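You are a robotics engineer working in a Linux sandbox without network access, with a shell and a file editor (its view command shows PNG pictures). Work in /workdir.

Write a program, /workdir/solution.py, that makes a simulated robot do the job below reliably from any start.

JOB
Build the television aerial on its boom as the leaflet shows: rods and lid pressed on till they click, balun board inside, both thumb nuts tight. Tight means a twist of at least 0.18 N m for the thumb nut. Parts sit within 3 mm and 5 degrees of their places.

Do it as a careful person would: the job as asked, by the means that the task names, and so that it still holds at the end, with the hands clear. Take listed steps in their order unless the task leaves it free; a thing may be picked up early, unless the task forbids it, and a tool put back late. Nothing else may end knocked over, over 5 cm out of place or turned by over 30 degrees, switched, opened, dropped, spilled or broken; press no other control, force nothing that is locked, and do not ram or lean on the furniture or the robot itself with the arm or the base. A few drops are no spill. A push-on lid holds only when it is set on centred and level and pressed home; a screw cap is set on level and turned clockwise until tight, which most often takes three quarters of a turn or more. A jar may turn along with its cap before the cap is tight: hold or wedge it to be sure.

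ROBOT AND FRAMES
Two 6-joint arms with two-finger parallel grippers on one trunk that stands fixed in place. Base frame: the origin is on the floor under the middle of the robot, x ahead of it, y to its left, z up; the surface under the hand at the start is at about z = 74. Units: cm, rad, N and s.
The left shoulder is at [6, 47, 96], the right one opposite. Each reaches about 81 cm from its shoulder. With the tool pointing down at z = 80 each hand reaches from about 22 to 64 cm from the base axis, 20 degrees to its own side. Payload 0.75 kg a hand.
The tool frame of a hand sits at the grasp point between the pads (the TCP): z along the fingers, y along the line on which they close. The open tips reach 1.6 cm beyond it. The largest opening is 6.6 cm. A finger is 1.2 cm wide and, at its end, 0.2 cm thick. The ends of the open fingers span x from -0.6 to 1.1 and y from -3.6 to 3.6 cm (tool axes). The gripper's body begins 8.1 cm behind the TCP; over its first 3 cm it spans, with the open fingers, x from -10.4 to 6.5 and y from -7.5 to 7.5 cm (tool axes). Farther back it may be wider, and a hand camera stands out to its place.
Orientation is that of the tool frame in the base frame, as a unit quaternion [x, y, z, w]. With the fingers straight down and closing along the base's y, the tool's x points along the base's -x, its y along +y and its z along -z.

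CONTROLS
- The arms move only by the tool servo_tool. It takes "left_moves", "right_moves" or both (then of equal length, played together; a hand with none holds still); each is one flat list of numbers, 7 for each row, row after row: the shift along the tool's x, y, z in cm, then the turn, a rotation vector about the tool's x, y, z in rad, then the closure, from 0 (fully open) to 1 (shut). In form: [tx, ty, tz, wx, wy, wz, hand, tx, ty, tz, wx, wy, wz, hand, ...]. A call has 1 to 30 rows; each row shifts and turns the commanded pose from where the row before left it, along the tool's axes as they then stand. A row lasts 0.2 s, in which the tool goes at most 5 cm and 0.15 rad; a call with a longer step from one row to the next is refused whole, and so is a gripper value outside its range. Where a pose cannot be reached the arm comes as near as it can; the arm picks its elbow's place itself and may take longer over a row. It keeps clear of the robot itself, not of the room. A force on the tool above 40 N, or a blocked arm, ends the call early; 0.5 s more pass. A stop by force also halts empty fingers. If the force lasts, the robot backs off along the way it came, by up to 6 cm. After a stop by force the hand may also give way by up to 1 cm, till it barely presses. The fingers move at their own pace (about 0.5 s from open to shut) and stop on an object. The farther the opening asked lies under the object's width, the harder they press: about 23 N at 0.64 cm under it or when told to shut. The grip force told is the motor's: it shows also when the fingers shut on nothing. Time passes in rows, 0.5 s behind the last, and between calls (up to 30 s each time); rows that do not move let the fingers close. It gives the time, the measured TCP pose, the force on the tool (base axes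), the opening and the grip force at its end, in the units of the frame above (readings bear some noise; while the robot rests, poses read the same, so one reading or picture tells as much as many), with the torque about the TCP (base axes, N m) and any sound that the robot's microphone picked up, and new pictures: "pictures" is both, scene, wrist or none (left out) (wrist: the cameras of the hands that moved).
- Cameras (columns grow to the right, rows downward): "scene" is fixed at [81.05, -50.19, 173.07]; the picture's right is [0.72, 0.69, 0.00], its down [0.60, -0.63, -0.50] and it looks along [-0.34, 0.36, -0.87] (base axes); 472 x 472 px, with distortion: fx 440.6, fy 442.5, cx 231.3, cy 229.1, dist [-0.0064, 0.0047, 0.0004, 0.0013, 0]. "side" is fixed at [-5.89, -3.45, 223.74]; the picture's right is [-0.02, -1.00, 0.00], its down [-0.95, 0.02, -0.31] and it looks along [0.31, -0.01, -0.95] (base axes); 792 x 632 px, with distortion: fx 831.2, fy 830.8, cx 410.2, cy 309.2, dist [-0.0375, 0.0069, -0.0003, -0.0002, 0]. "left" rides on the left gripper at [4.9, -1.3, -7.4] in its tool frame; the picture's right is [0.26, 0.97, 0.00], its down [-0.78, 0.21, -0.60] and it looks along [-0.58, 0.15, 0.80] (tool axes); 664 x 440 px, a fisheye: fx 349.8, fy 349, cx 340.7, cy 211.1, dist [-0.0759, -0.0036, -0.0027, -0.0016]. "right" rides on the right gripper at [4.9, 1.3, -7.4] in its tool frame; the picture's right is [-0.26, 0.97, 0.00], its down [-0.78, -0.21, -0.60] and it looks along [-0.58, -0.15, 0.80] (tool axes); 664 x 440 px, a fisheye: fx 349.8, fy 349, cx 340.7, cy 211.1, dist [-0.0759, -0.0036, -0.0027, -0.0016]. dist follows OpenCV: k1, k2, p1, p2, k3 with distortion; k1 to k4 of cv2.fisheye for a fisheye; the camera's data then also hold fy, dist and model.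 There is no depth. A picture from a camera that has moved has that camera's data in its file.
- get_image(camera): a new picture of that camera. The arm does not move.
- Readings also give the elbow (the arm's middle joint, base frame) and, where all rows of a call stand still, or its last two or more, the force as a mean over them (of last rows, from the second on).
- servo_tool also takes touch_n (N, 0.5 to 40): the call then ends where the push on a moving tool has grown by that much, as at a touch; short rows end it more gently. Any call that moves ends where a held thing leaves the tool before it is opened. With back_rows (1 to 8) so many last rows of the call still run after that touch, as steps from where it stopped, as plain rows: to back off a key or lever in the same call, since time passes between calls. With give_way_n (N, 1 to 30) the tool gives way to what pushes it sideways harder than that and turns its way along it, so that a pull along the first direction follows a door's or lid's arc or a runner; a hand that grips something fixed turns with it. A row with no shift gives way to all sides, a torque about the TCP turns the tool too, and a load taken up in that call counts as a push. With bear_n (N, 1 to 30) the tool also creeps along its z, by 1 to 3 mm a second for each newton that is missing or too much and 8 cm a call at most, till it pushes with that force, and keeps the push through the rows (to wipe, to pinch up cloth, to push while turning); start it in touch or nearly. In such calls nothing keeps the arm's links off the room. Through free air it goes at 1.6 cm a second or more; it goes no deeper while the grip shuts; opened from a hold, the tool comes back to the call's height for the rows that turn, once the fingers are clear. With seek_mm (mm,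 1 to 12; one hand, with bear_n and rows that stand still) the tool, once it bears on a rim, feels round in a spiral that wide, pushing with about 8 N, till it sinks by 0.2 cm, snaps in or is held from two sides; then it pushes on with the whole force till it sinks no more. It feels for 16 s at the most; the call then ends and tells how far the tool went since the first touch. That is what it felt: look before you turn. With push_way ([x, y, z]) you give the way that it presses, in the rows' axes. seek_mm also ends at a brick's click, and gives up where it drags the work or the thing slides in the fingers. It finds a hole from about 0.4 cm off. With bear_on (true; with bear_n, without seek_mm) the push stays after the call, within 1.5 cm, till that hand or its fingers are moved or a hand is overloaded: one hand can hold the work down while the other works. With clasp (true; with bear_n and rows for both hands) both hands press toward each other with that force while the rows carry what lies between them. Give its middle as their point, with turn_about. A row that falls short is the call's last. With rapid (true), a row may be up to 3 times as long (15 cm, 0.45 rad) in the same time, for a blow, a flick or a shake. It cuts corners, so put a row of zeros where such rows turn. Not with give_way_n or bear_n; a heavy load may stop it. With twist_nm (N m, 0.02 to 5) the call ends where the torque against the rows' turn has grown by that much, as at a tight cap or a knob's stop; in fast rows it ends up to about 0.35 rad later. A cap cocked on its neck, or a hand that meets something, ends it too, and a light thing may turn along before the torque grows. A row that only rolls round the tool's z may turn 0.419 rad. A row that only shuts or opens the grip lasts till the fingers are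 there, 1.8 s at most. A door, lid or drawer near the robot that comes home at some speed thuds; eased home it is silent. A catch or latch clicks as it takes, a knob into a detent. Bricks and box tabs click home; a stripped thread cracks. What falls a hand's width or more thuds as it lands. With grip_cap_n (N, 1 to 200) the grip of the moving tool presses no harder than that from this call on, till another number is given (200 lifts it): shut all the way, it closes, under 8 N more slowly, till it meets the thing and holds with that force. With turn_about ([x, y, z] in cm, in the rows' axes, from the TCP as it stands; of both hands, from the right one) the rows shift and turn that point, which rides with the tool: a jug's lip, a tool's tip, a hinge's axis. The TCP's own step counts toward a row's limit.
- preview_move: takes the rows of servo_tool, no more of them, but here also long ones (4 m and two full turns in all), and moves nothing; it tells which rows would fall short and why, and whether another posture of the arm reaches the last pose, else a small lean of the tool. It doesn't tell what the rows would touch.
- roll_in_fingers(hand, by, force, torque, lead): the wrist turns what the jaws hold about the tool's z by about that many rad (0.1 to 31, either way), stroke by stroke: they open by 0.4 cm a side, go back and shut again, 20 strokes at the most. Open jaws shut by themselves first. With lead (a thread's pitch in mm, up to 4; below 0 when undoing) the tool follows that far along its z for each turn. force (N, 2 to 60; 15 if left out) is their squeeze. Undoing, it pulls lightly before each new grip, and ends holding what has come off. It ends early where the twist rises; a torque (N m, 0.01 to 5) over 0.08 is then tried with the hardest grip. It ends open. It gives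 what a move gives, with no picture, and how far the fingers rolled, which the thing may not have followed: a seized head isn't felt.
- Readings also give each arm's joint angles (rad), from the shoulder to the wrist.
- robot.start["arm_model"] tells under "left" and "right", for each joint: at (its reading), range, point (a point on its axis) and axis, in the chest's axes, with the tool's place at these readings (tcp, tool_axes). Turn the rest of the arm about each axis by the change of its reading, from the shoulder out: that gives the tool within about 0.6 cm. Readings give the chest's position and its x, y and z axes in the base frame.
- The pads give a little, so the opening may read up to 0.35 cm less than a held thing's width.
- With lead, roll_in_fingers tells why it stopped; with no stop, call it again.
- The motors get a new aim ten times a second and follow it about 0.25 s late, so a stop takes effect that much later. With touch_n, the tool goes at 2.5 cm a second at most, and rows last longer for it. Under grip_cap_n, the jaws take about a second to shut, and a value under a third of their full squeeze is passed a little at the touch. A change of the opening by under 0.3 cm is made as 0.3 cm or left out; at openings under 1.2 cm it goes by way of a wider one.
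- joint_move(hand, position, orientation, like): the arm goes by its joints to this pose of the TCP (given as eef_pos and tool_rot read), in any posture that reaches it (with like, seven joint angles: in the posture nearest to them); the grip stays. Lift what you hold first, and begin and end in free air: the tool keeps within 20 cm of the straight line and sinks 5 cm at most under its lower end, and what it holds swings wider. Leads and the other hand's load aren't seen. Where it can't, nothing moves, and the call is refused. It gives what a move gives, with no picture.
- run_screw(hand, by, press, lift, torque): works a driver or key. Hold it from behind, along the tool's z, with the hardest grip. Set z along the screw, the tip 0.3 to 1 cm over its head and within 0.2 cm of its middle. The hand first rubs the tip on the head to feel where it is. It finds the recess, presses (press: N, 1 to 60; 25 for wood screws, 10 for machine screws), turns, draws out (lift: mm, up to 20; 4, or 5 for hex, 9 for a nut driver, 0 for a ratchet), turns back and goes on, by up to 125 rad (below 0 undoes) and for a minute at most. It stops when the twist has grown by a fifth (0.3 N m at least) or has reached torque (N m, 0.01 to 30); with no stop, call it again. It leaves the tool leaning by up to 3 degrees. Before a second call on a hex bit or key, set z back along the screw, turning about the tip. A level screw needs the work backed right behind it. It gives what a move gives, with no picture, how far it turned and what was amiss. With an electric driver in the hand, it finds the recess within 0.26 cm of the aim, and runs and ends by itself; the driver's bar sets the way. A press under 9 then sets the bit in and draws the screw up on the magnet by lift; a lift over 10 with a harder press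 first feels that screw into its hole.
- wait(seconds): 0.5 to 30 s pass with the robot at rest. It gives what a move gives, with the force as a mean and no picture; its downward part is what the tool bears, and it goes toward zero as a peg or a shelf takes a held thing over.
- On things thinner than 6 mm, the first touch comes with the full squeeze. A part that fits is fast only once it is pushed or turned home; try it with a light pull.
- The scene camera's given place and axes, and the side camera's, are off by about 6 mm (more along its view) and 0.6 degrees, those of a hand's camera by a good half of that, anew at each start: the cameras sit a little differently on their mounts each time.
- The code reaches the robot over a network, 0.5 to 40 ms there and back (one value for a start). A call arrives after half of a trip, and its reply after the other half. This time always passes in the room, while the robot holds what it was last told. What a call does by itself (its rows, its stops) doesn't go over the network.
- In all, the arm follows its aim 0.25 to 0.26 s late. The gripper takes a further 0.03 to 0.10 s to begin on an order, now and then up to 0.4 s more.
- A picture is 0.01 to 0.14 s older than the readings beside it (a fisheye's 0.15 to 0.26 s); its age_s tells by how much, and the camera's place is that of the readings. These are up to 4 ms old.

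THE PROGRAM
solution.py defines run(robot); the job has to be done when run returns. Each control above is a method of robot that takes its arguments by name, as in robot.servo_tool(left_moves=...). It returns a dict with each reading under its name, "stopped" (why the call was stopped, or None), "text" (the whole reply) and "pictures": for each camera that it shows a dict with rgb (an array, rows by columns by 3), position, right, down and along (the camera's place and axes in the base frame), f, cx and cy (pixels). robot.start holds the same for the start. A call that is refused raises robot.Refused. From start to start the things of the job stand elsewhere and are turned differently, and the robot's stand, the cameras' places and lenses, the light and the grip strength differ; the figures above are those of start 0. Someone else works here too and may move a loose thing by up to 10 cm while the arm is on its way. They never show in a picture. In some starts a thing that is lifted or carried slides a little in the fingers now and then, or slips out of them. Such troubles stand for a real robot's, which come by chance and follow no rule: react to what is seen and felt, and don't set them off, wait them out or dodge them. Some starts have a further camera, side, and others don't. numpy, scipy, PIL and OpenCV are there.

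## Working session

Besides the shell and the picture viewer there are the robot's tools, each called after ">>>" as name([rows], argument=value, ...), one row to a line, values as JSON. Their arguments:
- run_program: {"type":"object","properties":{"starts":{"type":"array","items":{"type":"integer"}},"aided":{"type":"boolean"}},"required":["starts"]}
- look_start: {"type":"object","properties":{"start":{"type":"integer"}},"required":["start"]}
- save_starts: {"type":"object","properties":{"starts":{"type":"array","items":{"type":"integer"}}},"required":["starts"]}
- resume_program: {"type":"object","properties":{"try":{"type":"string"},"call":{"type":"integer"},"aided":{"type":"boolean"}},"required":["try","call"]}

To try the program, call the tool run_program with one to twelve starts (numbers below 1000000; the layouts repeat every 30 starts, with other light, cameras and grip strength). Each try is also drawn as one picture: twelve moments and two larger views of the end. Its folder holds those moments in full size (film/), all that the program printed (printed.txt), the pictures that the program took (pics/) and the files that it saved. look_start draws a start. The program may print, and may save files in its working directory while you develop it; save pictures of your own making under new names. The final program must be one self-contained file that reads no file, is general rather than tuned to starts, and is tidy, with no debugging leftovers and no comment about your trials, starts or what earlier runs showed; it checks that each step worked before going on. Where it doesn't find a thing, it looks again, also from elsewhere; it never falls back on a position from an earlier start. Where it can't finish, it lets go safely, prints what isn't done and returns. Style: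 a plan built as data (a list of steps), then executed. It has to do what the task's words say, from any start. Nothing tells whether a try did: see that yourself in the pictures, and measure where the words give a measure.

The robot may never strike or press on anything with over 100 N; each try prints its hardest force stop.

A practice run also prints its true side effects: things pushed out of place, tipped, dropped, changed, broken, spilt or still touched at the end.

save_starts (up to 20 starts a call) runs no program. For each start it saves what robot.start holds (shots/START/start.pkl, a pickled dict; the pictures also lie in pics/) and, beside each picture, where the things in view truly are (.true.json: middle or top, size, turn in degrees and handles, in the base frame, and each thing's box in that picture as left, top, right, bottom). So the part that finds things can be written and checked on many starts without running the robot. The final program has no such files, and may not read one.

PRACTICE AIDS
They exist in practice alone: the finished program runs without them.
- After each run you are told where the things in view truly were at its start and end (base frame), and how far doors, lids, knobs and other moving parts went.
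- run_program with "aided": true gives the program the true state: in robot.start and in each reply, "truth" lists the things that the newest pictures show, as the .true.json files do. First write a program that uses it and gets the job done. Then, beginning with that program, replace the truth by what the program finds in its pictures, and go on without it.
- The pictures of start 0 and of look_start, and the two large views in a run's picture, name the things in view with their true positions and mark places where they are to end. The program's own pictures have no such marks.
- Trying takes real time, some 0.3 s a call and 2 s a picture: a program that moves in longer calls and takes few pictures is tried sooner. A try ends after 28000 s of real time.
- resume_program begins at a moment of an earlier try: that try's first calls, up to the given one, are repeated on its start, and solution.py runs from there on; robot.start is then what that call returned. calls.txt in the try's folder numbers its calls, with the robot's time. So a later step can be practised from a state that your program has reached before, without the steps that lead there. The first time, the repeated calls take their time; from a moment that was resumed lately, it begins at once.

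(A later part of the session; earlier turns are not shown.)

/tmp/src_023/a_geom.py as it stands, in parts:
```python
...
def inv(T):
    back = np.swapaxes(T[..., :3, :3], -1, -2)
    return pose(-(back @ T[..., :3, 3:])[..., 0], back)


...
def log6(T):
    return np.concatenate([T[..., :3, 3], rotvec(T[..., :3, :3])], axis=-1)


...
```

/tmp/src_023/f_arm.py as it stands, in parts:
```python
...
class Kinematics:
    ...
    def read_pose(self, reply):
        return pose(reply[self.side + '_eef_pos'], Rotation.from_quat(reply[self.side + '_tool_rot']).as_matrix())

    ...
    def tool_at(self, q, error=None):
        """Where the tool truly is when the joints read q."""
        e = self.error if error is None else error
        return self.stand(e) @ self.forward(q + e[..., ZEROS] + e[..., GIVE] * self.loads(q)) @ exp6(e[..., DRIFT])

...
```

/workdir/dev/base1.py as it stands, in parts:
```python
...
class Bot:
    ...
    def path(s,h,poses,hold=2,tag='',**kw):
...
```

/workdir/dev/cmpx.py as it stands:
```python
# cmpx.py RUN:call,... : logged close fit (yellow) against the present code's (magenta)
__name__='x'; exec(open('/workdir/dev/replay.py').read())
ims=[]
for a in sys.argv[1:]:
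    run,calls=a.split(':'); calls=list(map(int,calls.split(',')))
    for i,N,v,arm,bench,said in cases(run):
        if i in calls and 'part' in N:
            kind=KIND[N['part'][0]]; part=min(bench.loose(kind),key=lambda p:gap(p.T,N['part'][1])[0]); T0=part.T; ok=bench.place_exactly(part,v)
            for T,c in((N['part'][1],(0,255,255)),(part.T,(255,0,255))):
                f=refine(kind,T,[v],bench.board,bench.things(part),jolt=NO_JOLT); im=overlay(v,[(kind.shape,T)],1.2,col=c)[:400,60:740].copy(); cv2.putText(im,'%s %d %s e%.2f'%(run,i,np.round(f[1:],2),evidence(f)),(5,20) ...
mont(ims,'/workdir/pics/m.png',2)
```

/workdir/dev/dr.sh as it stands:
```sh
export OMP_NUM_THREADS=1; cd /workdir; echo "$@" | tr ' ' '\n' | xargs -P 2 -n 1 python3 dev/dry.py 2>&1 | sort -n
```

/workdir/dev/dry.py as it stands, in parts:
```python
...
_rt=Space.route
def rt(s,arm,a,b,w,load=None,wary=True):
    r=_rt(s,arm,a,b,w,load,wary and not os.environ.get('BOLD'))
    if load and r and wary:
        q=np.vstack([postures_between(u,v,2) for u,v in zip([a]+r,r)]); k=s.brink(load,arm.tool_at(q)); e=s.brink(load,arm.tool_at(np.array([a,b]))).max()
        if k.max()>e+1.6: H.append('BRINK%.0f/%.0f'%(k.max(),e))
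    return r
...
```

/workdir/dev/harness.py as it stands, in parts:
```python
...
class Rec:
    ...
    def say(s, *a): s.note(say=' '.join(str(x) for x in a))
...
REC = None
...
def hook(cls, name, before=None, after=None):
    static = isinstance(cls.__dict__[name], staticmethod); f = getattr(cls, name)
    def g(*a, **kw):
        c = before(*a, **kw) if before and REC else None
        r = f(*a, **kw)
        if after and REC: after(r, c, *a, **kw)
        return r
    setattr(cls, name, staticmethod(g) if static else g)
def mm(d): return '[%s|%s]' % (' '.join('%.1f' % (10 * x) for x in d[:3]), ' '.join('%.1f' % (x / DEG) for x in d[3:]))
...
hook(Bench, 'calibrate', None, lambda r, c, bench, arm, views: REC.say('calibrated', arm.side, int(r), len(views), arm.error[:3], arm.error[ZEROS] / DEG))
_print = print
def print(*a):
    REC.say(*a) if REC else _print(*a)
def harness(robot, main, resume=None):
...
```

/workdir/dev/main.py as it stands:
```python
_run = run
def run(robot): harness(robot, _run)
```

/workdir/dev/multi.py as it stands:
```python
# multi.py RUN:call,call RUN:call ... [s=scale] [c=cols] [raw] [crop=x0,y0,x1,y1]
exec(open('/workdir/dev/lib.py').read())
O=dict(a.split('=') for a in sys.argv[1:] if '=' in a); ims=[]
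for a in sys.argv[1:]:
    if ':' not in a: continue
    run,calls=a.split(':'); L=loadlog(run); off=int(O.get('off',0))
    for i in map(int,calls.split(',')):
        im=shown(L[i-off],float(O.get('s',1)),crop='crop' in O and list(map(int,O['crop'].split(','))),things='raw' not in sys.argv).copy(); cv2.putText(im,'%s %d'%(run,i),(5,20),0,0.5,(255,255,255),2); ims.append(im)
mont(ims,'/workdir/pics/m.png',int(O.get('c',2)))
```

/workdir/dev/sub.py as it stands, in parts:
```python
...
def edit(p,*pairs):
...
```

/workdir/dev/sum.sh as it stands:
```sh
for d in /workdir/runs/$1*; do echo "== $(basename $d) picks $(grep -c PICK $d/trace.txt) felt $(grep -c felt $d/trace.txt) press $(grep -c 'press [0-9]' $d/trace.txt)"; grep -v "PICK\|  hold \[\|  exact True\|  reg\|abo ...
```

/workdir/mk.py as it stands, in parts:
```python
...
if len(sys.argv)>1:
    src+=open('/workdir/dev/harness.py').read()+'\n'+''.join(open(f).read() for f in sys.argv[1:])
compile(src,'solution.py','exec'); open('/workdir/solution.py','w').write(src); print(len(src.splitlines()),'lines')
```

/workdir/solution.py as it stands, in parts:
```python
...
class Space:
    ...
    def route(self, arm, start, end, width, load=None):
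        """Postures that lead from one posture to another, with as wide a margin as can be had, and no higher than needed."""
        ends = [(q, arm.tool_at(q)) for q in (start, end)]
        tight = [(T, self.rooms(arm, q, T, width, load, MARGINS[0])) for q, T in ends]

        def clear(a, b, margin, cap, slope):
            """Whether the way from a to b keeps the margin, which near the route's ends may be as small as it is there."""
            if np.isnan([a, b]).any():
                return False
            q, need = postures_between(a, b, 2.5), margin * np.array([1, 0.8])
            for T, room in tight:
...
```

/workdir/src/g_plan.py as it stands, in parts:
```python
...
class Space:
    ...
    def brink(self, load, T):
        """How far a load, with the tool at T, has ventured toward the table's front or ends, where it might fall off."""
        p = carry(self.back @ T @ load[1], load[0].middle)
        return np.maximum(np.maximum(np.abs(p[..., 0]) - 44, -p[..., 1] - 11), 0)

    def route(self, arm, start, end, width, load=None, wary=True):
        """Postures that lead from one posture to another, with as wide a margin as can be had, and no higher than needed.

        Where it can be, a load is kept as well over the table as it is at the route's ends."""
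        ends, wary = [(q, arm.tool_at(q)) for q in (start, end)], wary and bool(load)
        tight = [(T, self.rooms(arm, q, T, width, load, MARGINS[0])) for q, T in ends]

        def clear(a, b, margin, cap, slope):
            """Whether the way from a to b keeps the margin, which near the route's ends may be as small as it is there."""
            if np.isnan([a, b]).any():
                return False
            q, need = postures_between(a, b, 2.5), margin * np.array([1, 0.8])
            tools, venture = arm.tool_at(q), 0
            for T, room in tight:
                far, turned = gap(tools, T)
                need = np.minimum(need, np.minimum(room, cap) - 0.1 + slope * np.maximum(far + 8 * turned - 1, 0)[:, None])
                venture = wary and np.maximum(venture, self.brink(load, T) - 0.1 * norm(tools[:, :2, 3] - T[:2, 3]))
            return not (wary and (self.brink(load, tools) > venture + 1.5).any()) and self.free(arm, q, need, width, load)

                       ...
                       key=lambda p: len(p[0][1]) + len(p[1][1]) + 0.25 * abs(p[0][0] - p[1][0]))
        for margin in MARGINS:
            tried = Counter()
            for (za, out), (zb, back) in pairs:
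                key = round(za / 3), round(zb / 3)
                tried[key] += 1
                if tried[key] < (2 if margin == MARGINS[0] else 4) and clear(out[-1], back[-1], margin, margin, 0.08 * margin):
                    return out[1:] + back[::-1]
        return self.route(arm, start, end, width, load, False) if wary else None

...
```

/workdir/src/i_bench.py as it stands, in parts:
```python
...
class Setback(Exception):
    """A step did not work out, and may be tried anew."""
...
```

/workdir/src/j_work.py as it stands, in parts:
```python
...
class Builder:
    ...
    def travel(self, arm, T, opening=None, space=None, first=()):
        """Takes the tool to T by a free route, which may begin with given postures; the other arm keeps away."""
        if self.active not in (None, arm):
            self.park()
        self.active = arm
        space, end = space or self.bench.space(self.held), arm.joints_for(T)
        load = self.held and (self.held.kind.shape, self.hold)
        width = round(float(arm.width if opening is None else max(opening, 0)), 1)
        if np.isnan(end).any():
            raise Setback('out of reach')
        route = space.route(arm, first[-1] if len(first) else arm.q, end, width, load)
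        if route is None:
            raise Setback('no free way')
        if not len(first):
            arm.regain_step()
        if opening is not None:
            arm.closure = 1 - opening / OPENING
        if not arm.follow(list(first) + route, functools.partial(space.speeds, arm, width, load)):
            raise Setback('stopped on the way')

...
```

```bash
cd /workdir && export OMP_NUM_THREADS=1 && python - <<'EOF'
import sys,re; sys.path.append('dev')
from sub import edit
edit('g',("load=None, wary=True):","load=None, slack=1.5):"),("ends, wary = [(q, arm.tool_at(q)) for q in (start, end)], wary and bool(load)","ends = [(q, arm.tool_at(q)) for q in (start, end)]"),
("venture = wary and np.maximum(venture,","venture = load and np.maximum(venture,"),("not (wary and (self.brink(load, tools) > venture + 1.5).any())","not (load and (self.brink(load, tools) > venture + slack).any())"),
("width, load, False) if wary else None","width, load, 3 * slack) if load and slack < 10 else None"))
edit('j',("raise Setback('stopped on the way')","raise Setback(arm.reply['stopped'] or 'out of reach')"))
p='src/j_work.py'; L=open(p).read().split('\n'); L=[l for l in L if not re.match(r"\s*print\('(above|below|felt|press|sweep|stroke stop|twists|FITTED)'",l)]; open(p,'w').write('\n'.join(L))
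edit('dev/dry.py',("def rt(s,arm,a,b,w,load=None,wary=True):\n    r=_rt(s,arm,a,b,w,load,wary and not os.environ.get('BOLD'))\n    if load and r and wary:","def rt(s,arm,a,b,w,load=None,slack=1.5):\n    r=_rt(s,arm,a,b,w,load,slack)\n    if load and r and slack==1.5:"))
edit('dev/harness.py',("_print = print\n","""def _where(b, arm, seat): return mm(log6(inv(seat) @ arm.tool @ b.hold))
hook(Builder, 'pass_gate', lambda *a: REC.n, lambda r, c, b, arm, T, seat, gate: REC.say('gate' if r else 'CAUGHT', REC.n - c, _where(b, arm, seat), arm.force))
hook(Builder, 'lean_on', None, lambda r, c, b, arm, seat, force: REC.say('press', force, _where(b, arm, seat), arm.reply[arm.side + '_mean force']))
hook(Bench, 'find_on_seat', None, lambda r, c, bench, part, view, seat: REC.say('FITTED', mm(log6(inv(seat) @ r.T)), np.round(r[1:], 2)))
hook(Space, 'sweep', None, lambda r, c, *a: REC.say('sweep', np.round(r, 1)))
hook(Builder, 'spin_down', None, lambda r, c, b, arm, begin, stroke, idle: REC.say('stroke stop', r, '%.0f' % (len(idle) * stroke), arm.twist.round(2)))
def _tight(r, c, b, arm, begin, stroke, idle):
    REC.say('twists', r, '%.2f' % idle, np.round([abs(np.dot(e['r'][arm.side + '_wrist_torque'], arm.read_pose(e['r'])[:3, 2])) - idle for e in REC.log[c:]][-8:], 2))
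hook(Builder, 'tighten', lambda *a: len(REC.log), _tight)
_print = print
"""))
s=open('dev/sum.sh').read().replace('felt $(grep -c felt $d/trace.txt)','caught $(grep -c CAUGHT $d/trace.txt)').replace('above \\[\\|below \\[\\|felt \\[','gate [0-9]\\|CAUGHT'); open('dev/sum.sh','w').write(s)
EOF
grep -n "print(" src/*.py; cat dev/sum.sh; cat mk.py; sh dev/dr.sh 0 7 8 11 | cut -c1-400; python dev/resurvey.py 023_start43 023_start44 & python dev/resurvey.py 019_start16 020_start42; wait
```

```text
src/j_work.py:441:                print(f'{step.what}: {setback}')
src/j_work.py:456:                print(f'withdrawing: {setback}')
src/k_run.py:20:            print('Not done:', '; '.join(left.what for left in PLAN[number:]))
for d in /workdir/runs/$1*; do echo "== $(basename $d) picks $(grep -c PICK $d/trace.txt) caught $(grep -c CAUGHT $d/trace.txt) press $(grep -c 'press [0-9]' $d/trace.txt)"; grep -v "PICK\|  hold \[\|  exact True\|  reg\|gate [0-9]\|CAUGHT\|press [0-9]\|FITTED\|SOUND heard snap\|calibrated\|sweep\|STOP.*twist\|stroke stop" $d/trace.txt | cut -c1-160 | awk '!/stock/ || NR>1' | head -${2:-14}; done
#!/usr/bin/env python3
import sys,glob
src=''.join(open(f).read() for f in sorted(glob.glob('/workdir/src/*.py')))
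if len(sys.argv)>1:
    src+=open('/workdir/dev/harness.py').read()+'\n'+''.join(open(f).read() for f in sys.argv[1:])
compile(src,'solution.py','exec'); open('/workdir/solution.py','w').write(src); print(len(src.splitlines()),'lines')
0 sim 1001 cpu 62 34 lL11 lR11m sL45 sL00* sR45 sL00* sR45 sL00* sR00 sR45 sL00* lR22* lR54 lR11* lL45 BRINK8/0 lL11* lR00 lR54 lR33* dL54 dR33 dR63* tL11 tL45 tR00* bL11 bR00* lL11 lR00* rR00* tR11 tR54 tR00* []
7 sim 986 cpu 52 32 lR44m sL36 sL00* sL54 sL11* sR45 sL11* sR00 sL45 sL22* lR11* lL55m lR11* lR00 lR54 lR22* lR00 lR54 lR44* dL54 dR63* tR11 tR54 tR00* bL11 bR00* lL11 lR11* rR00* tR11 tR54 tR00* []
8 sim 925 cpu 58 29 tR00 sL00* sL00* sR11 sL00* sR00 sR45 sL00* lR00* lL11 lL11* lR00 lR54 lR11* lR22ms24 lR54 lR33* dL00 dL55 dR00* tL36 tR00* bL22 bR00* lL00 lR11* rR00* tR54 tR00* []
11 sim 1008 cpu 75 34 tR11 lL11 sL54 sL00* sR45 sL11* sR45 sL00* sL00 sL54 sL00* lL54 lL00* lR36 lR11* lR00 lR54 lR33* lR11ms-12 lR54 lL00* dL22 dR00* tL45 tR00* bL11 bR00* lL00 lR00* rR00* tR22 tL36 BRINK7/3 tR00* []
019_start16 12 was 12 [] 9 + 22 s
023_start43 14 was 14 [] 9 + 25 s
020_start42 13 was 13 [] 9 + 22 s
023_start44 14 was 14 ['balun board 0.5 88'] 8 + 24 s
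```

```bash
cd /workdir && grep -A2 "PICK balun" runs/023_start44/trace.txt | cut -c1-150; ./mk.py dev/main.py
cp -r src old/src_025
```

```text
548 1059 PICK balun board left at [32. 47.] lean 11 9 w 2.6 to [33. -2. 75.]
551 1070   exact True [-2.7 4.8 -2.3|4.2 -4.4 88.0] sup 0.96 fill 0.79 n 103
551 1070 lay the balun board in: the balun board lies differently
551 1070 PICK balun board left at [32. 48.] lean 0 0 w 2.6 to [33.  2. 75.]
553 1077   exact True [0.9 0.7 0.2|0.1 -0.4 -0.1] sup 0.95 fill 0.78 n 107
558 1087   hold [1.4 0.2 -0.0|0.1 0.8 -0.1] sup 0.97 fill 0.87 n 127 w 2.47
563 1093 PICK balun board right at [33.  1.] lean 0 0 w 2.6 to [ 46. -10.  84.]
566 1103   exact True [-0.3 -0.9 -1.3|-0.2 -0.3 0.1] sup 0.92 fill 0.88 n 102
574 1115   hold [-0.2 0.1 0.3|-0.3 -0.0 0.2] sup 0.94 fill 0.89 n 122 w 2.47
2283 lines
```

>>> run_program(starts=[53,30,31,33,36,37,38,41], aided=true)

```text
start 53: the simulator could not run this start; take another

start 30: the program ran to its end; ended at 1178 s after 411 calls; force stops 0; side effects: none; picture: runs/025_start30/film.png
truly, at the start (base frame, cm): dipole middle [55.0, 36.2, 76.2], turned 119.0 degrees; balun board middle [37.0, 32.7, 75.9], turned 122.0 degrees; reflector grid middle [49.0, -37.3, 80.2], turned -90.0 degrees; short director rod middle [34.0, 10.0, 75.7], turned 65.0 degrees; short director rod middle [31.9, -9.2, 75.7], turned -96.0 degrees; short director rod middle [33.6, -24.9, 75.7], turned 88.0 degrees; short director rod middle [33.7, -45.4, 75.7], turned -176.0 degrees; long director rod middle [60.9, 16.0, 75.7], turned -5.0 degrees; long director rod middle [57.7, -2.8, 75.7], turned 143.0 degrees; long director rod middle [59.7, -18.5, 76.3], turned 0.0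 degrees; long director rod middle [56.7, -47.1, 75.7], turned 77.0 degrees; dipole lid middle [34.2, 23.5, 76.1], turned 21.0 degrees; thumb nut middle [32.1, -5.1, 76.1], turned -141.0 degrees; thumb nut middle [33.8, -13.5, 76.1], turned 64.0 degrees; aerial boom middle [46.0, -2.5, 80.0], turned -90.0 degrees; blue job board middle [46.0, -2.5, 74.4], turned -90.0 degrees
truly, at the end (base frame, cm): dipole middle [55.0, 36.2, 76.2], turned 119.0 degrees; balun board middle [37.0, 32.7, 75.9], turned 122.0 degrees; reflector grid middle [49.0, -37.4, 80.2], turned -90.0 degrees; short director rod middle [46.0, 13.8, 83.9], turned 90.0 degrees; short director rod middle [46.0, 23.0, 83.9], turned 90.0 degrees; short director rod middle [46.0, 18.4, 83.9], turned 90.0 degrees; short director rod middle [46.0, 9.2, 83.9], turned 90.0 degrees; long director rod middle [46.0, 4.6, 83.9], turned 90.0 degrees; long director rod middle [53.2, -1.4, 75.7], turned -167.0 degrees; long director rod middle [46.0, -9.2, 84.0], turned -89.0 degrees; long director rod middle [46.0, -4.6, 83.9], turned 90.0 degrees; dipole lid middle [34.2, 23.5, 76.1], turned 21.0 degrees; thumb nut middle [31.8, -4.8, 76.1], turned 129.0 degrees; thumb nut middle [33.5, -13.4, 76.1], turned 154.0 degrees

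start 31: the simulator could not run this start; take another

start 33: the program ran to its end; ended at 1512 s after 720 calls; force stops 0; side effects: none; picture: runs/025_start33/film.png
truly, at the start (base frame, cm): dipole middle [50.2, 26.4, 76.2], turned 76.0 degrees; balun board middle [29.3, 31.9, 75.9], turned -140.0 degrees; reflector grid middle [49.0, -47.3, 80.2], turned -90.0 degrees; short director rod middle [33.4, 4.8, 75.7], turned 22.0 degrees; short director rod middle [31.3, -26.5, 75.7], turned -141.0 degrees; short director rod middle [38.1, -9.0, 75.7], turned -174.0 degrees; short director rod middle [32.7, -58.8, 75.4], turned -90.0 degrees; long director rod middle [54.8, -3.7, 75.7], turned 1.0 degrees; long director rod middle [59.7, -10.5, 76.3], turned 0.0 degrees; long director rod middle [55.9, -32.1, 75.7], turned -16.0 degrees; long director rod middle [54.0, -53.0, 76.3], turned 90.0 degrees; dipole lid middle [29.9, 21.3, 76.1], turned -65.0 degrees; thumb nut middle [29.6, -43.5, 76.1], turned 39.0 degrees; thumb nut middle [39.3, -26.6, 76.1], turned 174.0 degrees; aerial boom middle [46.0, -12.5, 80.0], turned -90.0 degrees; blue job board middle [46.0, -12.5, 74.4], turned -90.0 degrees
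truly, at the end (base frame, cm): dipole middle [46.0, -26.7, 83.7], turned -90.0 degrees; balun board middle [46.0, -25.0, 85.2], turned 90.0 degrees; reflector grid middle [46.0, -36.0, 83.5], turned -90.0 degrees; short director rod middle [46.0, 3.8, 83.9], turned 90.0 degrees; short director rod middle [46.0, 8.4, 83.9], turned 90.0 degrees; short director rod middle [46.0, 13.0, 83.9], turned 90.0 degrees; short director rod middle [46.0, -0.8, 83.9], turned 90.0 degrees; long director rod middle [46.0, -5.4, 83.9], turned 90.0 degrees; long director rod middle [46.0, -14.6, 83.9], turned 90.0 degrees; long director rod middle [46.0, -10.0, 83.9], turned 90.0 degrees; long director rod middle [46.0, -19.2, 83.9], turned 90.0 degrees; dipole lid middle [46.0, -25.1, 85.7], turned -90.0 degrees; thumb nut middle [46.0, -38.2, 85.8], turned 55.0 degrees; thumb nut middle [46.0, -29.5, 85.8], turned 54.0 degrees

start 36: the program ran to its end; ended at 1816 s after 815 calls; force stops 0; side effects: none; picture: runs/025_start36/film.png
truly, at the start (base frame, cm): dipole middle [55.5, 31.9, 76.2], turned -90.0 degrees; balun board middle [42.8, 10.1, 75.9], turned 158.0 degrees; reflector grid middle [54.0, -37.3, 80.2], turned -90.0 degrees; short director rod middle [36.9, 9.1, 75.7], turned 159.0 degrees; short director rod middle [42.3, -10.5, 75.7], turned -9.0 degrees; short director rod middle [37.7, -28.4, 75.7], turned 124.0 degrees; short director rod middle [42.5, -43.0, 76.3], turned 90.0 degrees; long director rod middle [64.7, 17.5, 76.3], turned 0.0 degrees; long director rod middle [60.4, 11.6, 75.7], turned -170.0 degrees; long director rod middle [63.3, -19.8, 75.7], turned -149.0 degrees; long director rod middle [65.3, -48.8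, 75.4], turned -90.0 degrees; dipole lid middle [36.2, 39.7, 76.1], turned -85.0 degrees; thumb nut middle [40.9, -48.5, 75.5], turned -14.0 degrees; thumb nut middle [37.5, -35.5, 76.5], turned 90.0 degrees; aerial boom middle [51.0, -2.5, 80.0], turned -90.0 degrees; blue job board middle [51.0, -2.5, 74.4], turned -90.0 degrees
truly, at the end (base frame, cm): dipole middle [51.0, -16.5, 83.7], turned -90.0 degrees; balun board middle [51.1, -15.0, 85.2], turned 90.0 degrees; reflector grid middle [51.0, -25.9, 83.5], turned -90.0 degrees; short director rod middle [51.0, 18.4, 83.9], turned 90.0 degrees; short director rod middle [51.0, 9.2, 83.9], turned 90.0 degrees; short director rod middle [51.0, 13.8, 83.9], turned 90.0 degrees; short director rod middle [51.0, 23.0, 83.9], turned 90.0 degrees; long director rod middle [51.0, 4.6, 83.9], turned -90.0 degrees; long director rod middle [51.0, -9.2, 83.9], turned 90.0 degrees; long director rod middle [51.0, -4.6, 83.9], turned 90.0 degrees; long director rod middle [51.0, 0.0, 83.9], turned 90.0 degrees; dipole lid middle [51.0, -14.9, 85.7], turned 90.0 degrees; thumb nut middle [51.0, -28.2, 85.8], turned -95.0 degrees; thumb nut middle [51.0, -19.5, 85.8], turned -21.0 degrees

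start 37: the program ran to its end; ended at 1701 s after 779 calls; force stops 0; side effects: none; picture: runs/025_start37/film.png
truly, at the start (base frame, cm): dipole middle [57.5, 30.3, 76.2], turned 101.0 degrees; balun board middle [37.7, 36.5, 75.9], turned 74.0 degrees; reflector grid middle [54.0, -42.3, 80.2], turned -90.0 degrees; short director rod middle [37.4, 14.2, 75.7], turned -94.0 degrees; short director rod middle [43.4, 1.8, 75.7], turned 157.0 degrees; short director rod middle [42.1, -22.2, 75.7], turned -165.0 degrees; short director rod middle [39.0, -34.3, 75.7], turned -84.0 degrees; long director rod middle [64.7, 12.5, 76.3], turned 0.0 degrees; long director rod middle [64.7, -5.5, 76.3], turned 0.0 degrees; long director rod middle [58.6, -26.5, 75.7], turned -178.0 degrees; long director rod middle [64.7, -54.0, 75.3], turned -90.0 degrees; dipole lid middle [36.0, 26.0, 76.1], turned 89.0 degrees; thumb nut middle [35.3, -39.8, 76.1], turned 37.0 degrees; thumb nut middle [45.4, -56.1, 75.3], turned -61.0 degrees; aerial boom middle [51.0, -7.5, 80.0], turned -90.0 degrees; blue job board middle [51.0, -7.5, 74.4], turned -90.0 degrees
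truly, at the end (base frame, cm): dipole middle [51.0, -21.6, 83.7], turned -90.0 degrees; balun board middle [51.0, -20.0, 85.2], turned 90.0 degrees; reflector grid middle [51.0, -30.9, 83.5], turned -90.0 degrees; short director rod middle [51.1, 18.0, 83.9], turned 90.0 degrees; short director rod middle [51.1, 13.4, 83.9], turned 90.0 degrees; short director rod middle [51.1, 8.8, 83.9], turned 90.0 degrees; short director rod middle [51.1, 4.2, 83.9], turned 90.0 degrees; long director rod middle [51.0, -9.6, 83.9], turned 90.0 degrees; long director rod middle [51.0, -14.2, 83.9], turned 90.0 degrees; long director rod middle [51.0, -5.0, 83.9], turned 90.0 degrees; long director rod middle [51.1, -0.4, 83.9], turned 90.0 degrees; dipole lid middle [51.0, -20.0, 85.7], turned -90.0 degrees; thumb nut middle [51.0, -33.2, 85.8], turned 54.0 degrees; thumb nut middle [51.0, -24.5, 85.8], turned -175.0 degrees
truly, parts that move: brown mailer right inner wall turns from 90 (shut) to 0 (open) degrees: 0 at the start, 0 to 0 on the way, 0 at the end

start 38: the simulator could not run this start; take another

start 41: the program ran to its end; ended at 1730 s after 779 calls; force stops 0; side effects: none; picture: runs/025_start41/film.png
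truly, at the start (base frame, cm): dipole middle [50.5, 36.9, 76.2], turned -90.0 degrees; balun board middle [50.8, 48.6, 75.6], turned 9.0 degrees; reflector grid middle [49.0, -32.3, 80.2], turned -90.0 degrees; short director rod middle [33.6, 26.3, 75.7], turned -115.0 degrees; short director rod middle [35.8, 14.4, 75.7], turned 22.0 degrees; short director rod middle [33.7, -14.6, 75.7], turned -99.0 degrees; short director rod middle [33.0, -40.8, 75.7], turned -121.0 degrees; long director rod middle [58.9, 30.2, 75.7], turned 88.0 degrees; long director rod middle [53.0, -6.5, 75.7], turned -5.0 degrees; long director rod middle [53.4, 15.7, 75.7], turned -15.0 degrees; long director rod middle [57.9, -42.6, 75.7], turned -90.0 degrees; dipole lid middle [33.2, 35.0, 76.1], turned -95.0 degrees; thumb nut middle [25.5, -23.5, 75.3], turned 137.0 degrees; thumb nut middle [37.6, -7.6, 76.1], turned 54.0 degrees; aerial boom middle [46.0, 2.5, 80.0], turned -90.0 degrees; blue job board middle [46.0, 2.5, 74.4], turned -90.0 degrees
truly, at the end (base frame, cm): dipole middle [46.0, -11.6, 83.7], turned -90.0 degrees; balun board middle [46.1, -9.9, 85.2], turned 90.0 degrees; reflector grid middle [46.0, -21.0, 83.5], turned -90.0 degrees; short director rod middle [46.1, 28.0, 83.9], turned 90.0 degrees; short director rod middle [46.0, 18.8, 83.9], turned 90.0 degrees; short director rod middle [46.0, 23.4, 83.9], turned 90.0 degrees; short director rod middle [46.0, 14.2, 83.9], turned 90.0 degrees; long director rod middle [46.0, -4.2, 83.9], turned 90.0 degrees; long director rod middle [46.0, 9.6, 83.9], turned 90.0 degrees; long director rod middle [46.0, 5.0, 83.9], turned 90.0 degrees; long director rod middle [46.0, 0.4, 83.9], turned 90.0 degrees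; dipole lid middle [46.0, -10.0, 85.7], turned -90.0 degrees; thumb nut middle [45.9, -23.2, 85.8], turned -96.0 degrees; thumb nut middle [46.0, -14.5, 85.8], turned 39.0 degrees
truly, parts that move: brown mailer right inner wall turns from 90 (shut) to 0 (open) degrees: 0 at the start, 0 to 0 on the way, 0 at the end
```

```bash
cd /workdir; ls -la runs/025_*/ | head -60; sh dev/sum.sh 025 40; free -m; dmesg 2>/dev/null | tail -5
```

```text
runs/025_start30/:
total 38684
drwxr-xr-x  4 agent agent     4096 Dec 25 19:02 .
drwxr-xr-x 59 agent agent     4096 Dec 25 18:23 ..
-rw-r--r--  1 agent agent     9320 Jan  1  1970 calls.txt
drwxr-xr-x  2 agent agent     4096 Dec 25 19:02 film
-rw-r--r--  1 agent agent  1081338 Jan  1  1970 film.png
-rw-r--r--  1 agent agent 37436897 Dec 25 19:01 log.pkl
drwxr-xr-x  2 agent agent     4096 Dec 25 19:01 pics
-rw-r--r--  1 agent agent        0 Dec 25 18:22 printed.txt
-rw-r--r--  1 agent agent   120821 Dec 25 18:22 solution.py
-rw-r--r--  1 agent agent   926906 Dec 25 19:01 states.pkl
-rw-r--r--  1 agent agent     9628 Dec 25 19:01 trace.txt

runs/025_start31/:
total 136
drwxr-xr-x  4 agent agent   4096 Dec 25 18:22 .
drwxr-xr-x 59 agent agent   4096 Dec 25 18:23 ..
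drwxr-xr-x  2 agent agent   4096 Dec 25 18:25 .link
drwxr-xr-x  2 agent agent   4096 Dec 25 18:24 pics
-rw-r--r--  1 agent agent      0 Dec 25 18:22 printed.txt
-rw-r--r--  1 agent agent 120821 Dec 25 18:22 solution.py

runs/025_start33/:
total 44740
drwxr-xr-x  4 agent agent     4096 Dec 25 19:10 .
drwxr-xr-x 59 agent agent     4096 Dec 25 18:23 ..
-rw-r--r--  1 agent agent    16669 Jan  1  1970 calls.txt
drwxr-xr-x  2 agent agent     4096 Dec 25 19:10 film
-rw-r--r--  1 agent agent  1131354 Jan  1  1970 film.png
-rw-r--r--  1 agent agent 43161215 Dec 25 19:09 log.pkl
drwxr-xr-x  2 agent agent    12288 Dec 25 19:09 pics
-rw-r--r--  1 agent agent        0 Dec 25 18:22 printed.txt
-rw-r--r--  1 agent agent   120821 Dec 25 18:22 solution.py
-rw-r--r--  1 agent agent  1329872 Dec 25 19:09 states.pkl
-rw-r--r--  1 agent agent    12519 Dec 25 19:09 trace.txt

runs/025_start36/:
total 56712
drwxr-xr-x  4 agent agent     4096 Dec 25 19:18 .
drwxr-xr-x 59 agent agent     4096 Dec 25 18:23 ..
-rw-r--r--  1 agent agent    18982 Jan  1  1970 calls.txt
drwxr-xr-x  2 agent agent     4096 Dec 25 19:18 film
-rw-r--r--  1 agent agent  1138619 Jan  1  1970 film.png
-rw-r--r--  1 agent agent 55437357 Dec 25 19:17 log.pkl
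drwxr-xr-x  2 agent agent    12288 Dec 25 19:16 pics
-rw-r--r--  1 agent agent        0 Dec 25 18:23 printed.txt
-rw-r--r--  1 agent agent   120821 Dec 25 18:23 solution.py
-rw-r--r--  1 agent agent  1309697 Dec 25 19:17 states.pkl
-rw-r--r--  1 agent agent    13095 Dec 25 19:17 trace.txt

runs/025_start37/:
total 47588
drwxr-xr-x  4 agent agent     4096 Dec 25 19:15 .
drwxr-xr-x 59 agent agent     4096 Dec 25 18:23 ..
-rw-r--r--  1 agent agent    18096 Jan  1  1970 calls.txt
drwxr-xr-x  2 agent agent     4096 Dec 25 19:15 film
-rw-r--r--  1 agent agent  1106431 Jan  1  1970 film.png
-rw-r--r--  1 agent agent 46019751 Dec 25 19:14 log.pkl
drwxr-xr-x  2 agent agent    12288 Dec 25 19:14 pics
== 025_start30 picks 26 caught 0 press 15
53 130 press on the four short rods: the long rod lies differently
126 298   exact False [0.0 0.0 0.0|0.0 0.0 0.0] sup 0.05 fill 0.02 n 162
126 298 press on the four short rods: the short rod is not where it lay
130 309 stock 14
317 711 STOP stopped in row 7 (right hand): the held thing left the tool; the commanded pose is now the measured one
317 711 press on the four long rods: stopped in row 7 (right hand): the held thing left the tool; the commanded pose is now the measured one
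324 725 stock 14
360 812 press on the four long rods: no way to bring a long rod to its place
364 839 stock 14
374 874 press on the four long rods: no free way
375 877 press on the four long rods: no free way
376 882 press on the four long rods: no free way
377 887 SOUND heard pop
384 903 stock 14
386 926 press on the four long rods: the long rod lies differently
386 926 press on the four long rods: no way to bring a long rod to its place
390 969 stock 14
392 987 press on the four long rods: the long rod lies differently
392 987 press on the four long rods: no way to bring a long rod to its place
396 1026 stock 14
398 1048 press on the four long rods: the long rod lies differently
398 1048 press on the four long rods: no way to bring a long rod to its place
402 1087 stock 14
404 1108 press on the four long rods: the long rod lies differently
404 1108 press on the four long rods: no way to bring a long rod to its place
408 1148 stock 14
410 1173 press on the four long rods: the long rod lies differently
410 1173 Not done: press on the four long rods; set the dipole on its stud; tighten the dipole's thumb nut; lay the balun board in; press on the lid; set the re
== 025_start31 picks  caught  press 
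== 025_start33 picks 34 caught 0 press 24
498 1096 STOP stopped in row 18 (right hand): the torque grew by the amount asked; the commanded pose is now the measured one
509 1107 twists True 0.08 [-0.05 -0.02  0.17  0.22  0.22  0.27  0.3   0.33]
704 1490 STOP stopped in row 10 (right hand): the torque grew by the amount asked; the commanded pose is now the measured one
716 1503 twists True 0.07 [-0.06  0.07  0.14  0.17  0.21  0.24  0.29  0.32]
== 025_start36 picks 35 caught 0 press 24
270 574   exact False [0.0 0.0 0.0|0.0 0.0 0.0] sup 0.76 fill 0.46 n 123
270 574 press on the four long rods: the long rod is not where it lay
274 586 stock 13
279 599 stock 13
284 614 stock 13
289 630 stock 13
293 644 stock 13
298 660 stock 13
302 671 stock 14
305 684   exact False [0.0 0.0 0.0|0.0 0.0 0.0] sup 0.77 fill 0.47 n 123
305 684 press on the four long rods: the long rod is not where it lay
309 698 stock 13
314 712 stock 13
319 727 stock 13
324 744 stock 13
328 756 stock 13
333 772 stock 13
337 783 stock 14
340 794   exact False [0.0 0.0 0.0|0.0 0.0 0.0] sup 0.70 fill 0.47 n 122
340 794 press on the four long rods: the long rod is not where it lay
344 806 stock 13
349 820 stock 13
354 835 stock 13
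359 851 stock 13
363 865 stock 13
368 881 stock 13
372 894 stock 14
587 1350 STOP stopped in row 18 (right hand): the torque grew by the amount asked; the commanded pose is now the measured one
603 1368 twists True 0.07 [0.23 0.22 0.16 0.11 0.24 0.26 0.28 0.31]
699 1574   exact False [0.0 0.0 0.0|0.0 0.0 0.0] sup 0.06 fill 0.00 n 65
699 1574 tighten the reflector's thumb nut: the thumb nut is not where it lay
703 1586 stock 14
794 1789 STOP stopped in row 16 (right hand): the torque grew by the amount asked; the commanded pose is now the measured one
811 1807 twists True 0.07 [0.21 0.27 0.21 0.16 0.08 0.25 0.3  0.31]
== 025_start37 picks 36 caught 1 press 25
397 861 STOP stopped in row 30 (left hand): the held thing left the tool; the commanded pose is now the measured one
397 861 set the dipole on its stud: stopped in row 30 (left hand): the held thing left the tool; the commanded pose is now the measured one
404 878 stock 14
542 1219 STOP stopped in row 19 (right hand): the torque grew by the amount asked; the commanded pose is now the measured one
557 1235 twists True 0.07 [0.2  0.23 0.27 0.27 0.24 0.23 0.35 0.45]
764 1679 STOP stopped in row 16 (right hand): the torque grew by the amount asked; the commanded pose is now the measured one
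775 1691 twists True 0.09 [-0.06  0.    0.08  0.13  0.19  0.28  0.29  0.31]
== 025_start38 picks  caught  press 
== 025_start41 picks 36 caught 0 press 24
38 96 stock 13
42 108 stock 13
47 123 stock 13
52 138 stock 14
570 1292 STOP stopped in row 10 (right hand): the torque grew by the amount asked; the commanded pose is now the measured one
584 1306 twists True 0.08 [-0.05  0.16  0.17  0.2   0.26  0.28  0.3   0.3 ]
590 1321 lay the balun board in: the balun board lies differently
758 1703 STOP stopped in row 16 (right hand): the torque grew by the amount asked; the commanded pose is now the measured one
775 1721 twists True 0.08 [0.2  0.21 0.18 0.21 0.18 0.26 0.27 0.33]
== 025_start53 picks  caught  press 
               total        used        free      shared  buff/cache   available
Mem:            3984         365        3382          13         463        3618
Swap:              0           0           0grep: /workdir/runs/025_start31/trace.txt: No such file or directory
grep: /workdir/runs/025_start31/trace.txt: No such file or directory
grep: /workdir/runs/025_start31/trace.txt: No such file or directory
grep: /workdir/runs/025_start31/trace.txt: No such file or directory
grep: /workdir/runs/025_start38/trace.txt: No such file or directory
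grep: /workdir/runs/025_start38/trace.txt: No such file or directory
grep: /workdir/runs/025_start38/trace.txt: No such file or directory
grep: /workdir/runs/025_start38/trace.txt: No such file or directory
grep: /workdir/runs/025_start53/trace.txt: No such file or directory
grep: /workdir/runs/025_start53/trace.txt: No such file or directory
grep: /workdir/runs/025_start53/trace.txt: No such file or directory
grep: /workdir/runs/025_start53/trace.txt: No such file or directory
```

```bash
cd /workdir && awk '$1>=300' runs/025_start30/trace.txt | cut -c1-170; awk -F'[ .:]' '$1>=366 && $1<=382' runs/025_start30/calls.txt; cat dev/mem.py
```

```text
300 671   exact True [2.6 0.5 0.7|0.5 -6.5 0.7] sup 0.78 fill 0.97 n 166
307 688   hold [-0.1 -0.2 1.0|0.2 -5.4 0.2] sup 0.82 fill 0.98 n 210 w 2.52
311 694 PICK long rod right at [ 39. -43.] lean 49 39 w 2.6 to [ 57. -45.  75.]
313 703   exact True [-0.5 0.1 -0.1|-0.4 1.1 0.4] sup 0.79 fill 0.93 n 162
317 711 STOP stopped in row 7 (right hand): the held thing left the tool; the commanded pose is now the measured one
317 711 press on the four long rods: stopped in row 7 (right hand): the held thing left the tool; the commanded pose is now the measured one
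324 725 stock 14
324 725 PICK long rod right at [ 41. -38.] lean 49 39 w 2.6 to [ 57. -45.  75.]
326 744   exact True [0.4 -0.5 -1.1|-0.2 1.1 0.4] sup 0.74 fill 0.92 n 162
333 762   hold [0.0 -0.1 -0.0|0.0 0.3 0.6] sup 0.86 fill 0.91 n 179 w 2.52
336 767 PICK long rod right at [ 57. -45.] lean 9 9 w 1.8 to [45. -6. 82.]
338 776   exact True [0.1 -0.5 -0.8|-0.4 -0.5 0.1] sup 0.90 fill 0.96 n 124
349 798   hold [-0.5 -0.1 -0.2|0.5 -0.2 -0.0] sup 0.87 fill 0.98 n 138 w 1.71
352 802 gate 3 [-1.7 -0.1 9.0|0.3 0.2 0.2] [0.7 0.6 1.4]
354 804 gate 2 [0.0 -0.1 1.9|0.0 -0.1 0.1] [0.8 0.7 1.7]
355 806 press 6 [-0.3 -0.1 0.3|0.3 -0.1 0.3] [0.56, 0.87, 8.99]
356 807 SOUND heard snap
356 807 press 14 [-0.3 0.1 -0.6|0.2 -0.1 0.3] [-2.34, -1.43, 16.47]
360 812 FITTED [0.1 -0.2 -0.0|-0.0 0.7 0.2] [  0.86 136.96   0.95]
360 812 press on the four long rods: no way to bring a long rod to its place
364 839 stock 14
364 839 PICK long rod right at [58. -5.] lean 40 40 w 0.8 to [ 36. -31.  76.]
366 861   exact True [3.7 -7.6 4.5|-1.5 -0.1 1.8] sup 0.88 fill 0.97 n 64
374 874 press on the four long rods: no free way
375 877   hold [4.7 -0.5 -5.2|0.3 -1.5 0.3] sup 0.93 fill 0.88 n 44 w 0.7
375 877 press on the four long rods: no free way
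376 882   hold [0.1 0.0 -0.1|0.0 0.2 0.0] sup 0.89 fill 0.86 n 44 w 0.7
376 882 press on the four long rods: no free way
377 887 SOUND heard pop
384 903 stock 14
384 903 PICK long rod right at [54. -2.] lean 41 42 w 0.8 to [ 36. -29.  76.]
386 926   exact True [5.2 -4.1 1.5|-0.3 -0.0 -0.5] sup 0.82 fill 0.95 n 99
386 926 press on the four long rods: the long rod lies differently
386 926 press on the four long rods: no way to bring a long rod to its place
390 969 stock 14
390 969 PICK long rod right at [54. -2.] lean 41 42 w 0.8 to [ 36. -29.  76.]
392 987   exact True [2.9 -1.1 1.6|-0.0 -5.7 -4.4] sup 0.87 fill 0.94 n 76
392 987 press on the four long rods: the long rod lies differently
392 987 press on the four long rods: no way to bring a long rod to its place
396 1026 stock 14
396 1026 PICK long rod right at [54. -2.] lean 41 42 w 0.8 to [ 36. -29.  76.]
398 1048   exact True [1.9 -1.1 0.9|-0.2 0.5 -1.6] sup 0.81 fill 0.91 n 103
398 1048 press on the four long rods: the long rod lies differently
398 1048 press on the four long rods: no way to bring a long rod to its place
402 1087 stock 14
402 1087 PICK long rod right at [54. -2.] lean 41 42 w 0.8 to [ 36. -29.  76.]
404 1108   exact True [5.4 -4.0 1.3|-0.6 -0.6 -0.6] sup 0.83 fill 0.96 n 100
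404 1108 press on the four long rods: the long rod lies differently
404 1108 press on the four long rods: no way to bring a long rod to its place
408 1148 stock 14
408 1148 PICK long rod right at [54. -2.] lean 40 39 w 0.8 to [ 39. -43.  76.]
410 1173   exact True [3.3 -7.4 -1.4|1.7 -2.0 3.9] sup 0.79 fill 0.97 n 49
410 1173 press on the four long rods: the long rod lies differently
410 1173 Not done: press on the four long rods; set the dipole on its stud; tighten the dipole's thumb nut; lay the balun board in; press on the lid; set the reflector on
366 860.8 s servo_tool
367 864.6 s servo_tool
368 865.5 s joint_move
369 866.5 s joint_move
370 868.0 s servo_tool
371 868.9 s joint_move
372 869.9 s joint_move
373 873.0 s servo_tool
374 873.9 s servo_tool
375 877.2 s servo_tool
376 881.9 s servo_tool
377 886.8 s servo_tool
378 888.5 s servo_tool
379 889.7 s servo_tool
380 891.2 s servo_tool
381 895.8 s servo_tool
382 896.7 s servo_tool
import sys, resource, tracemalloc
src=open('/workdir/dev/dry.py').read()
head,tail=src.split("for k in map(int,sys.argv[1:]):")
exec(head)
def rss(): return resource.getrusage(resource.RUSAGE_SELF).ru_maxrss//1024
_print('loaded',rss())
def watch(cls,name):
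    f=getattr(cls,name)
    def g(*a,**k):
        r0=rss(); r=f(*a,**k)
        if rss()>r0+20: _print(name,r0,rss(),flush=True)
        return r
    setattr(cls,name,g)
for n in('overhead','open_places','route','free'): watch(Space,n)
_ph=plan_hops
def plan_hops(*a,**k):
    r0=rss(); r=_ph(*a,**k)
    if rss()>r0+20: _print('plan_hops',a[1].name,k,r0,rss(),flush=True)
    return r
exec("for k in map(int,sys.argv[1:]):"+tail)
_print('end',rss())
```

View /workdir/runs/025_start30/film.png

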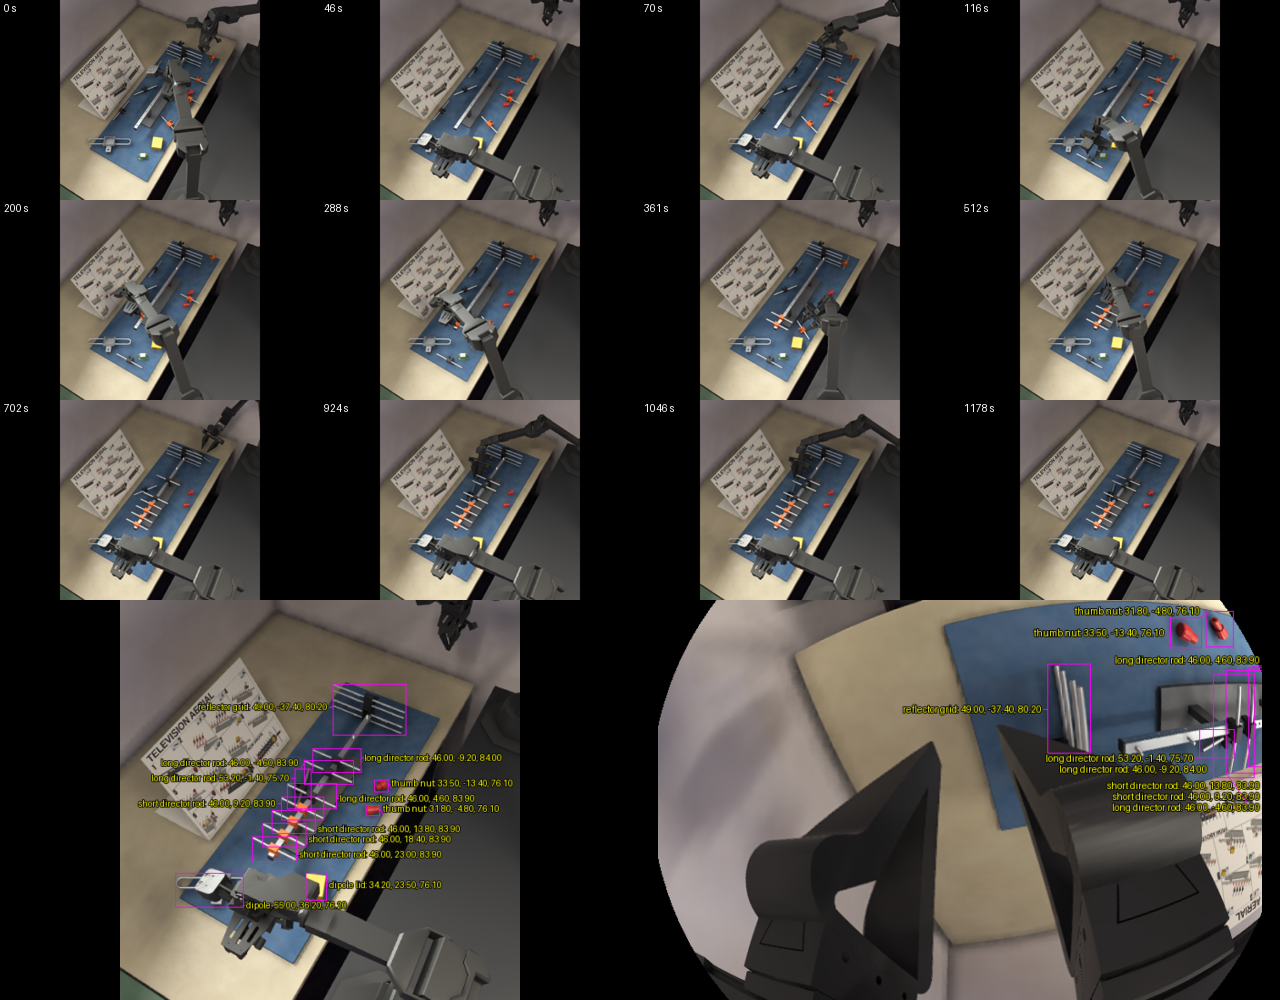

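```bash
cd /workdir && grep -n "PICK\|exact\|: \|stock" runs/025_start30/trace.txt | head -60 | cut -c1-150; export OMP_NUM_THREADS=1; python dev/multi.py 025_start30:53,366,375,376,386,392 s=1 c=2
```

```text
3:34 85 stock 14
4:34 85 PICK long rod left at [58. 15.] lean 30 30 w 2.6 to [41. 35. 76.]
5:36 90   exact True [0.0 -1.0 -0.2|0.9 1.1 -0.9] sup 0.87 fill 0.87 n 178
7:50 116 PICK long rod right at [58. -5.] lean 10 9 w 0.8 to [ 40. -42.  76.]
8:53 130   exact True [6.1 -6.2 -1.1|0.1 0.4 -1.3] sup 0.85 fill 0.98 n 86
9:53 130 press on the four short rods: the long rod lies differently
10:53 130 PICK short rod right at [ 33. -28.] lean 40 49 w 2.6 to [38.  0. 75.]
11:55 156   exact True [2.7 0.2 0.8|-0.0 -4.4 -0.4] sup 0.92 fill 0.91 n 125
13:65 174 PICK short rod left at [37.  0.] lean 9 9 w 1.8 to [45. 17. 82.]
14:68 185   exact True [-1.8 1.4 0.0|1.6 -1.4 0.1] sup 0.59 fill 0.98 n 121
22:87 217 PICK short rod right at [31. -9.] lean 39 49 w 2.6 to [38.  0. 75.]
23:90 228   exact True [1.1 -0.5 -2.2|-0.2 0.6 -0.1] sup 0.89 fill 0.81 n 131
25:98 247 PICK short rod left at [38.  0.] lean 9 9 w 1.8 to [45. 22. 82.]
26:101 258   exact True [-0.5 0.2 0.9|1.0 -0.1 1.7] sup 0.66 fill 0.93 n 121
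34:123 291 PICK short rod right at [ 34. -47.] lean 0 0 w 2.6 to [38. -6. 76.]
35:126 298   exact False [0.0 0.0 0.0|0.0 0.0 0.0] sup 0.05 fill 0.02 n 162
36:126 298 press on the four short rods: the short rod is not where it lay
37:130 309 stock 14
38:130 309 PICK short rod left at [32.  7.] lean 15 9 w 2.6 to [35. 16. 76.]
39:133 324   exact True [2.5 -0.1 0.5|0.0 -7.7 -1.2] sup 0.94 fill 0.96 n 153
41:145 347 PICK short rod left at [35. 16.] lean 40 49 w 2.6 to [36.  3. 75.]
42:148 358   exact True [0.3 0.6 0.5|1.0 0.2 0.4] sup 0.95 fill 0.87 n 129
44:159 379 PICK short rod left at [36.  4.] lean 0 0 w 1.8 to [45. 12. 82.]
45:161 386   exact True [-1.0 -1.0 0.6|0.6 -0.1 1.1] sup 0.67 fill 0.88 n 119
53:180 420 PICK short rod right at [ 36. -40.] lean 0 0 w 0.8 to [ 36. -43.  76.]
54:183 431   exact True [-0.3 -0.0 0.3|0.2 0.8 0.0] sup 0.88 fill 0.92 n 131
56:194 451 PICK short rod right at [ 36. -43.] lean 40 49 w 2.6 to [36.  3. 75.]
57:196 459   exact True [-1.3 -0.4 0.5|-0.1 0.5 0.1] sup 0.93 fill 0.95 n 133
59:207 480 PICK short rod left at [36.  3.] lean 0 0 w 1.8 to [45.  8. 82.]
60:210 491   exact True [-1.8 0.4 -1.0|0.1 0.2 0.5] sup 0.89 fill 0.93 n 116
68:230 523 PICK long rod right at [ 59. -20.] lean 20 19 w 1.8 to [ 45. -11.  82.]
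69:233 536   exact True [0.0 0.2 -1.7|-0.4 0.4 -0.4] sup 0.84 fill 0.92 n 121
78:258 575 PICK long rod left at [41. 35.] lean 40 49 w 2.6 to [36.  3. 75.]
79:261 586   exact True [0.5 0.5 -1.4|-1.4 0.8 0.7] sup 0.63 fill 0.56 n 148
81:271 608 PICK long rod left at [36.  3.] lean 9 9 w 1.8 to [45.  3. 82.]
82:273 616   exact True [-1.3 -1.5 -3.0|-0.5 -0.9 0.7] sup 0.86 fill 0.74 n 123
90:297 657 PICK long rod right at [ 55. -50.] lean 4 0 w 2.6 to [ 39. -43.  76.]
91:300 671   exact True [2.6 0.5 0.7|0.5 -6.5 0.7] sup 0.78 fill 0.97 n 166
93:311 694 PICK long rod right at [ 39. -43.] lean 49 39 w 2.6 to [ 57. -45.  75.]
94:313 703   exact True [-0.5 0.1 -0.1|-0.4 1.1 0.4] sup 0.79 fill 0.93 n 162
95:317 711 STOP stopped in row 7 (right hand): the held thing left the tool; the commanded pose is now the measured one
96:317 711 press on the four long rods: stopped in row 7 (right hand): the held thing left the tool; the commanded pose is now the measured one
97:324 725 stock 14
98:324 725 PICK long rod right at [ 41. -38.] lean 49 39 w 2.6 to [ 57. -45.  75.]
99:326 744   exact True [0.4 -0.5 -1.1|-0.2 1.1 0.4] sup 0.74 fill 0.92 n 162
101:336 767 PICK long rod right at [ 57. -45.] lean 9 9 w 1.8 to [45. -6. 82.]
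102:338 776   exact True [0.1 -0.5 -0.8|-0.4 -0.5 0.1] sup 0.90 fill 0.96 n 124
110:360 812 press on the four long rods: no way to bring a long rod to its place
111:364 839 stock 14
112:364 839 PICK long rod right at [58. -5.] lean 40 40 w 0.8 to [ 36. -31.  76.]
113:366 861   exact True [3.7 -7.6 4.5|-1.5 -0.1 1.8] sup 0.88 fill 0.97 n 64
114:374 874 press on the four long rods: no free way
116:375 877 press on the four long rods: no free way
118:376 882 press on the four long rods: no free way
120:384 903 stock 14
121:384 903 PICK long rod right at [54. -2.] lean 41 42 w 0.8 to [ 36. -29.  76.]
122:386 926   exact True [5.2 -4.1 1.5|-0.3 -0.0 -0.5] sup 0.82 fill 0.95 n 99
123:386 926 press on the four long rods: the long rod lies differently
124:386 926 press on the four long rods: no way to bring a long rod to its place
125:390 969 stock 14
```

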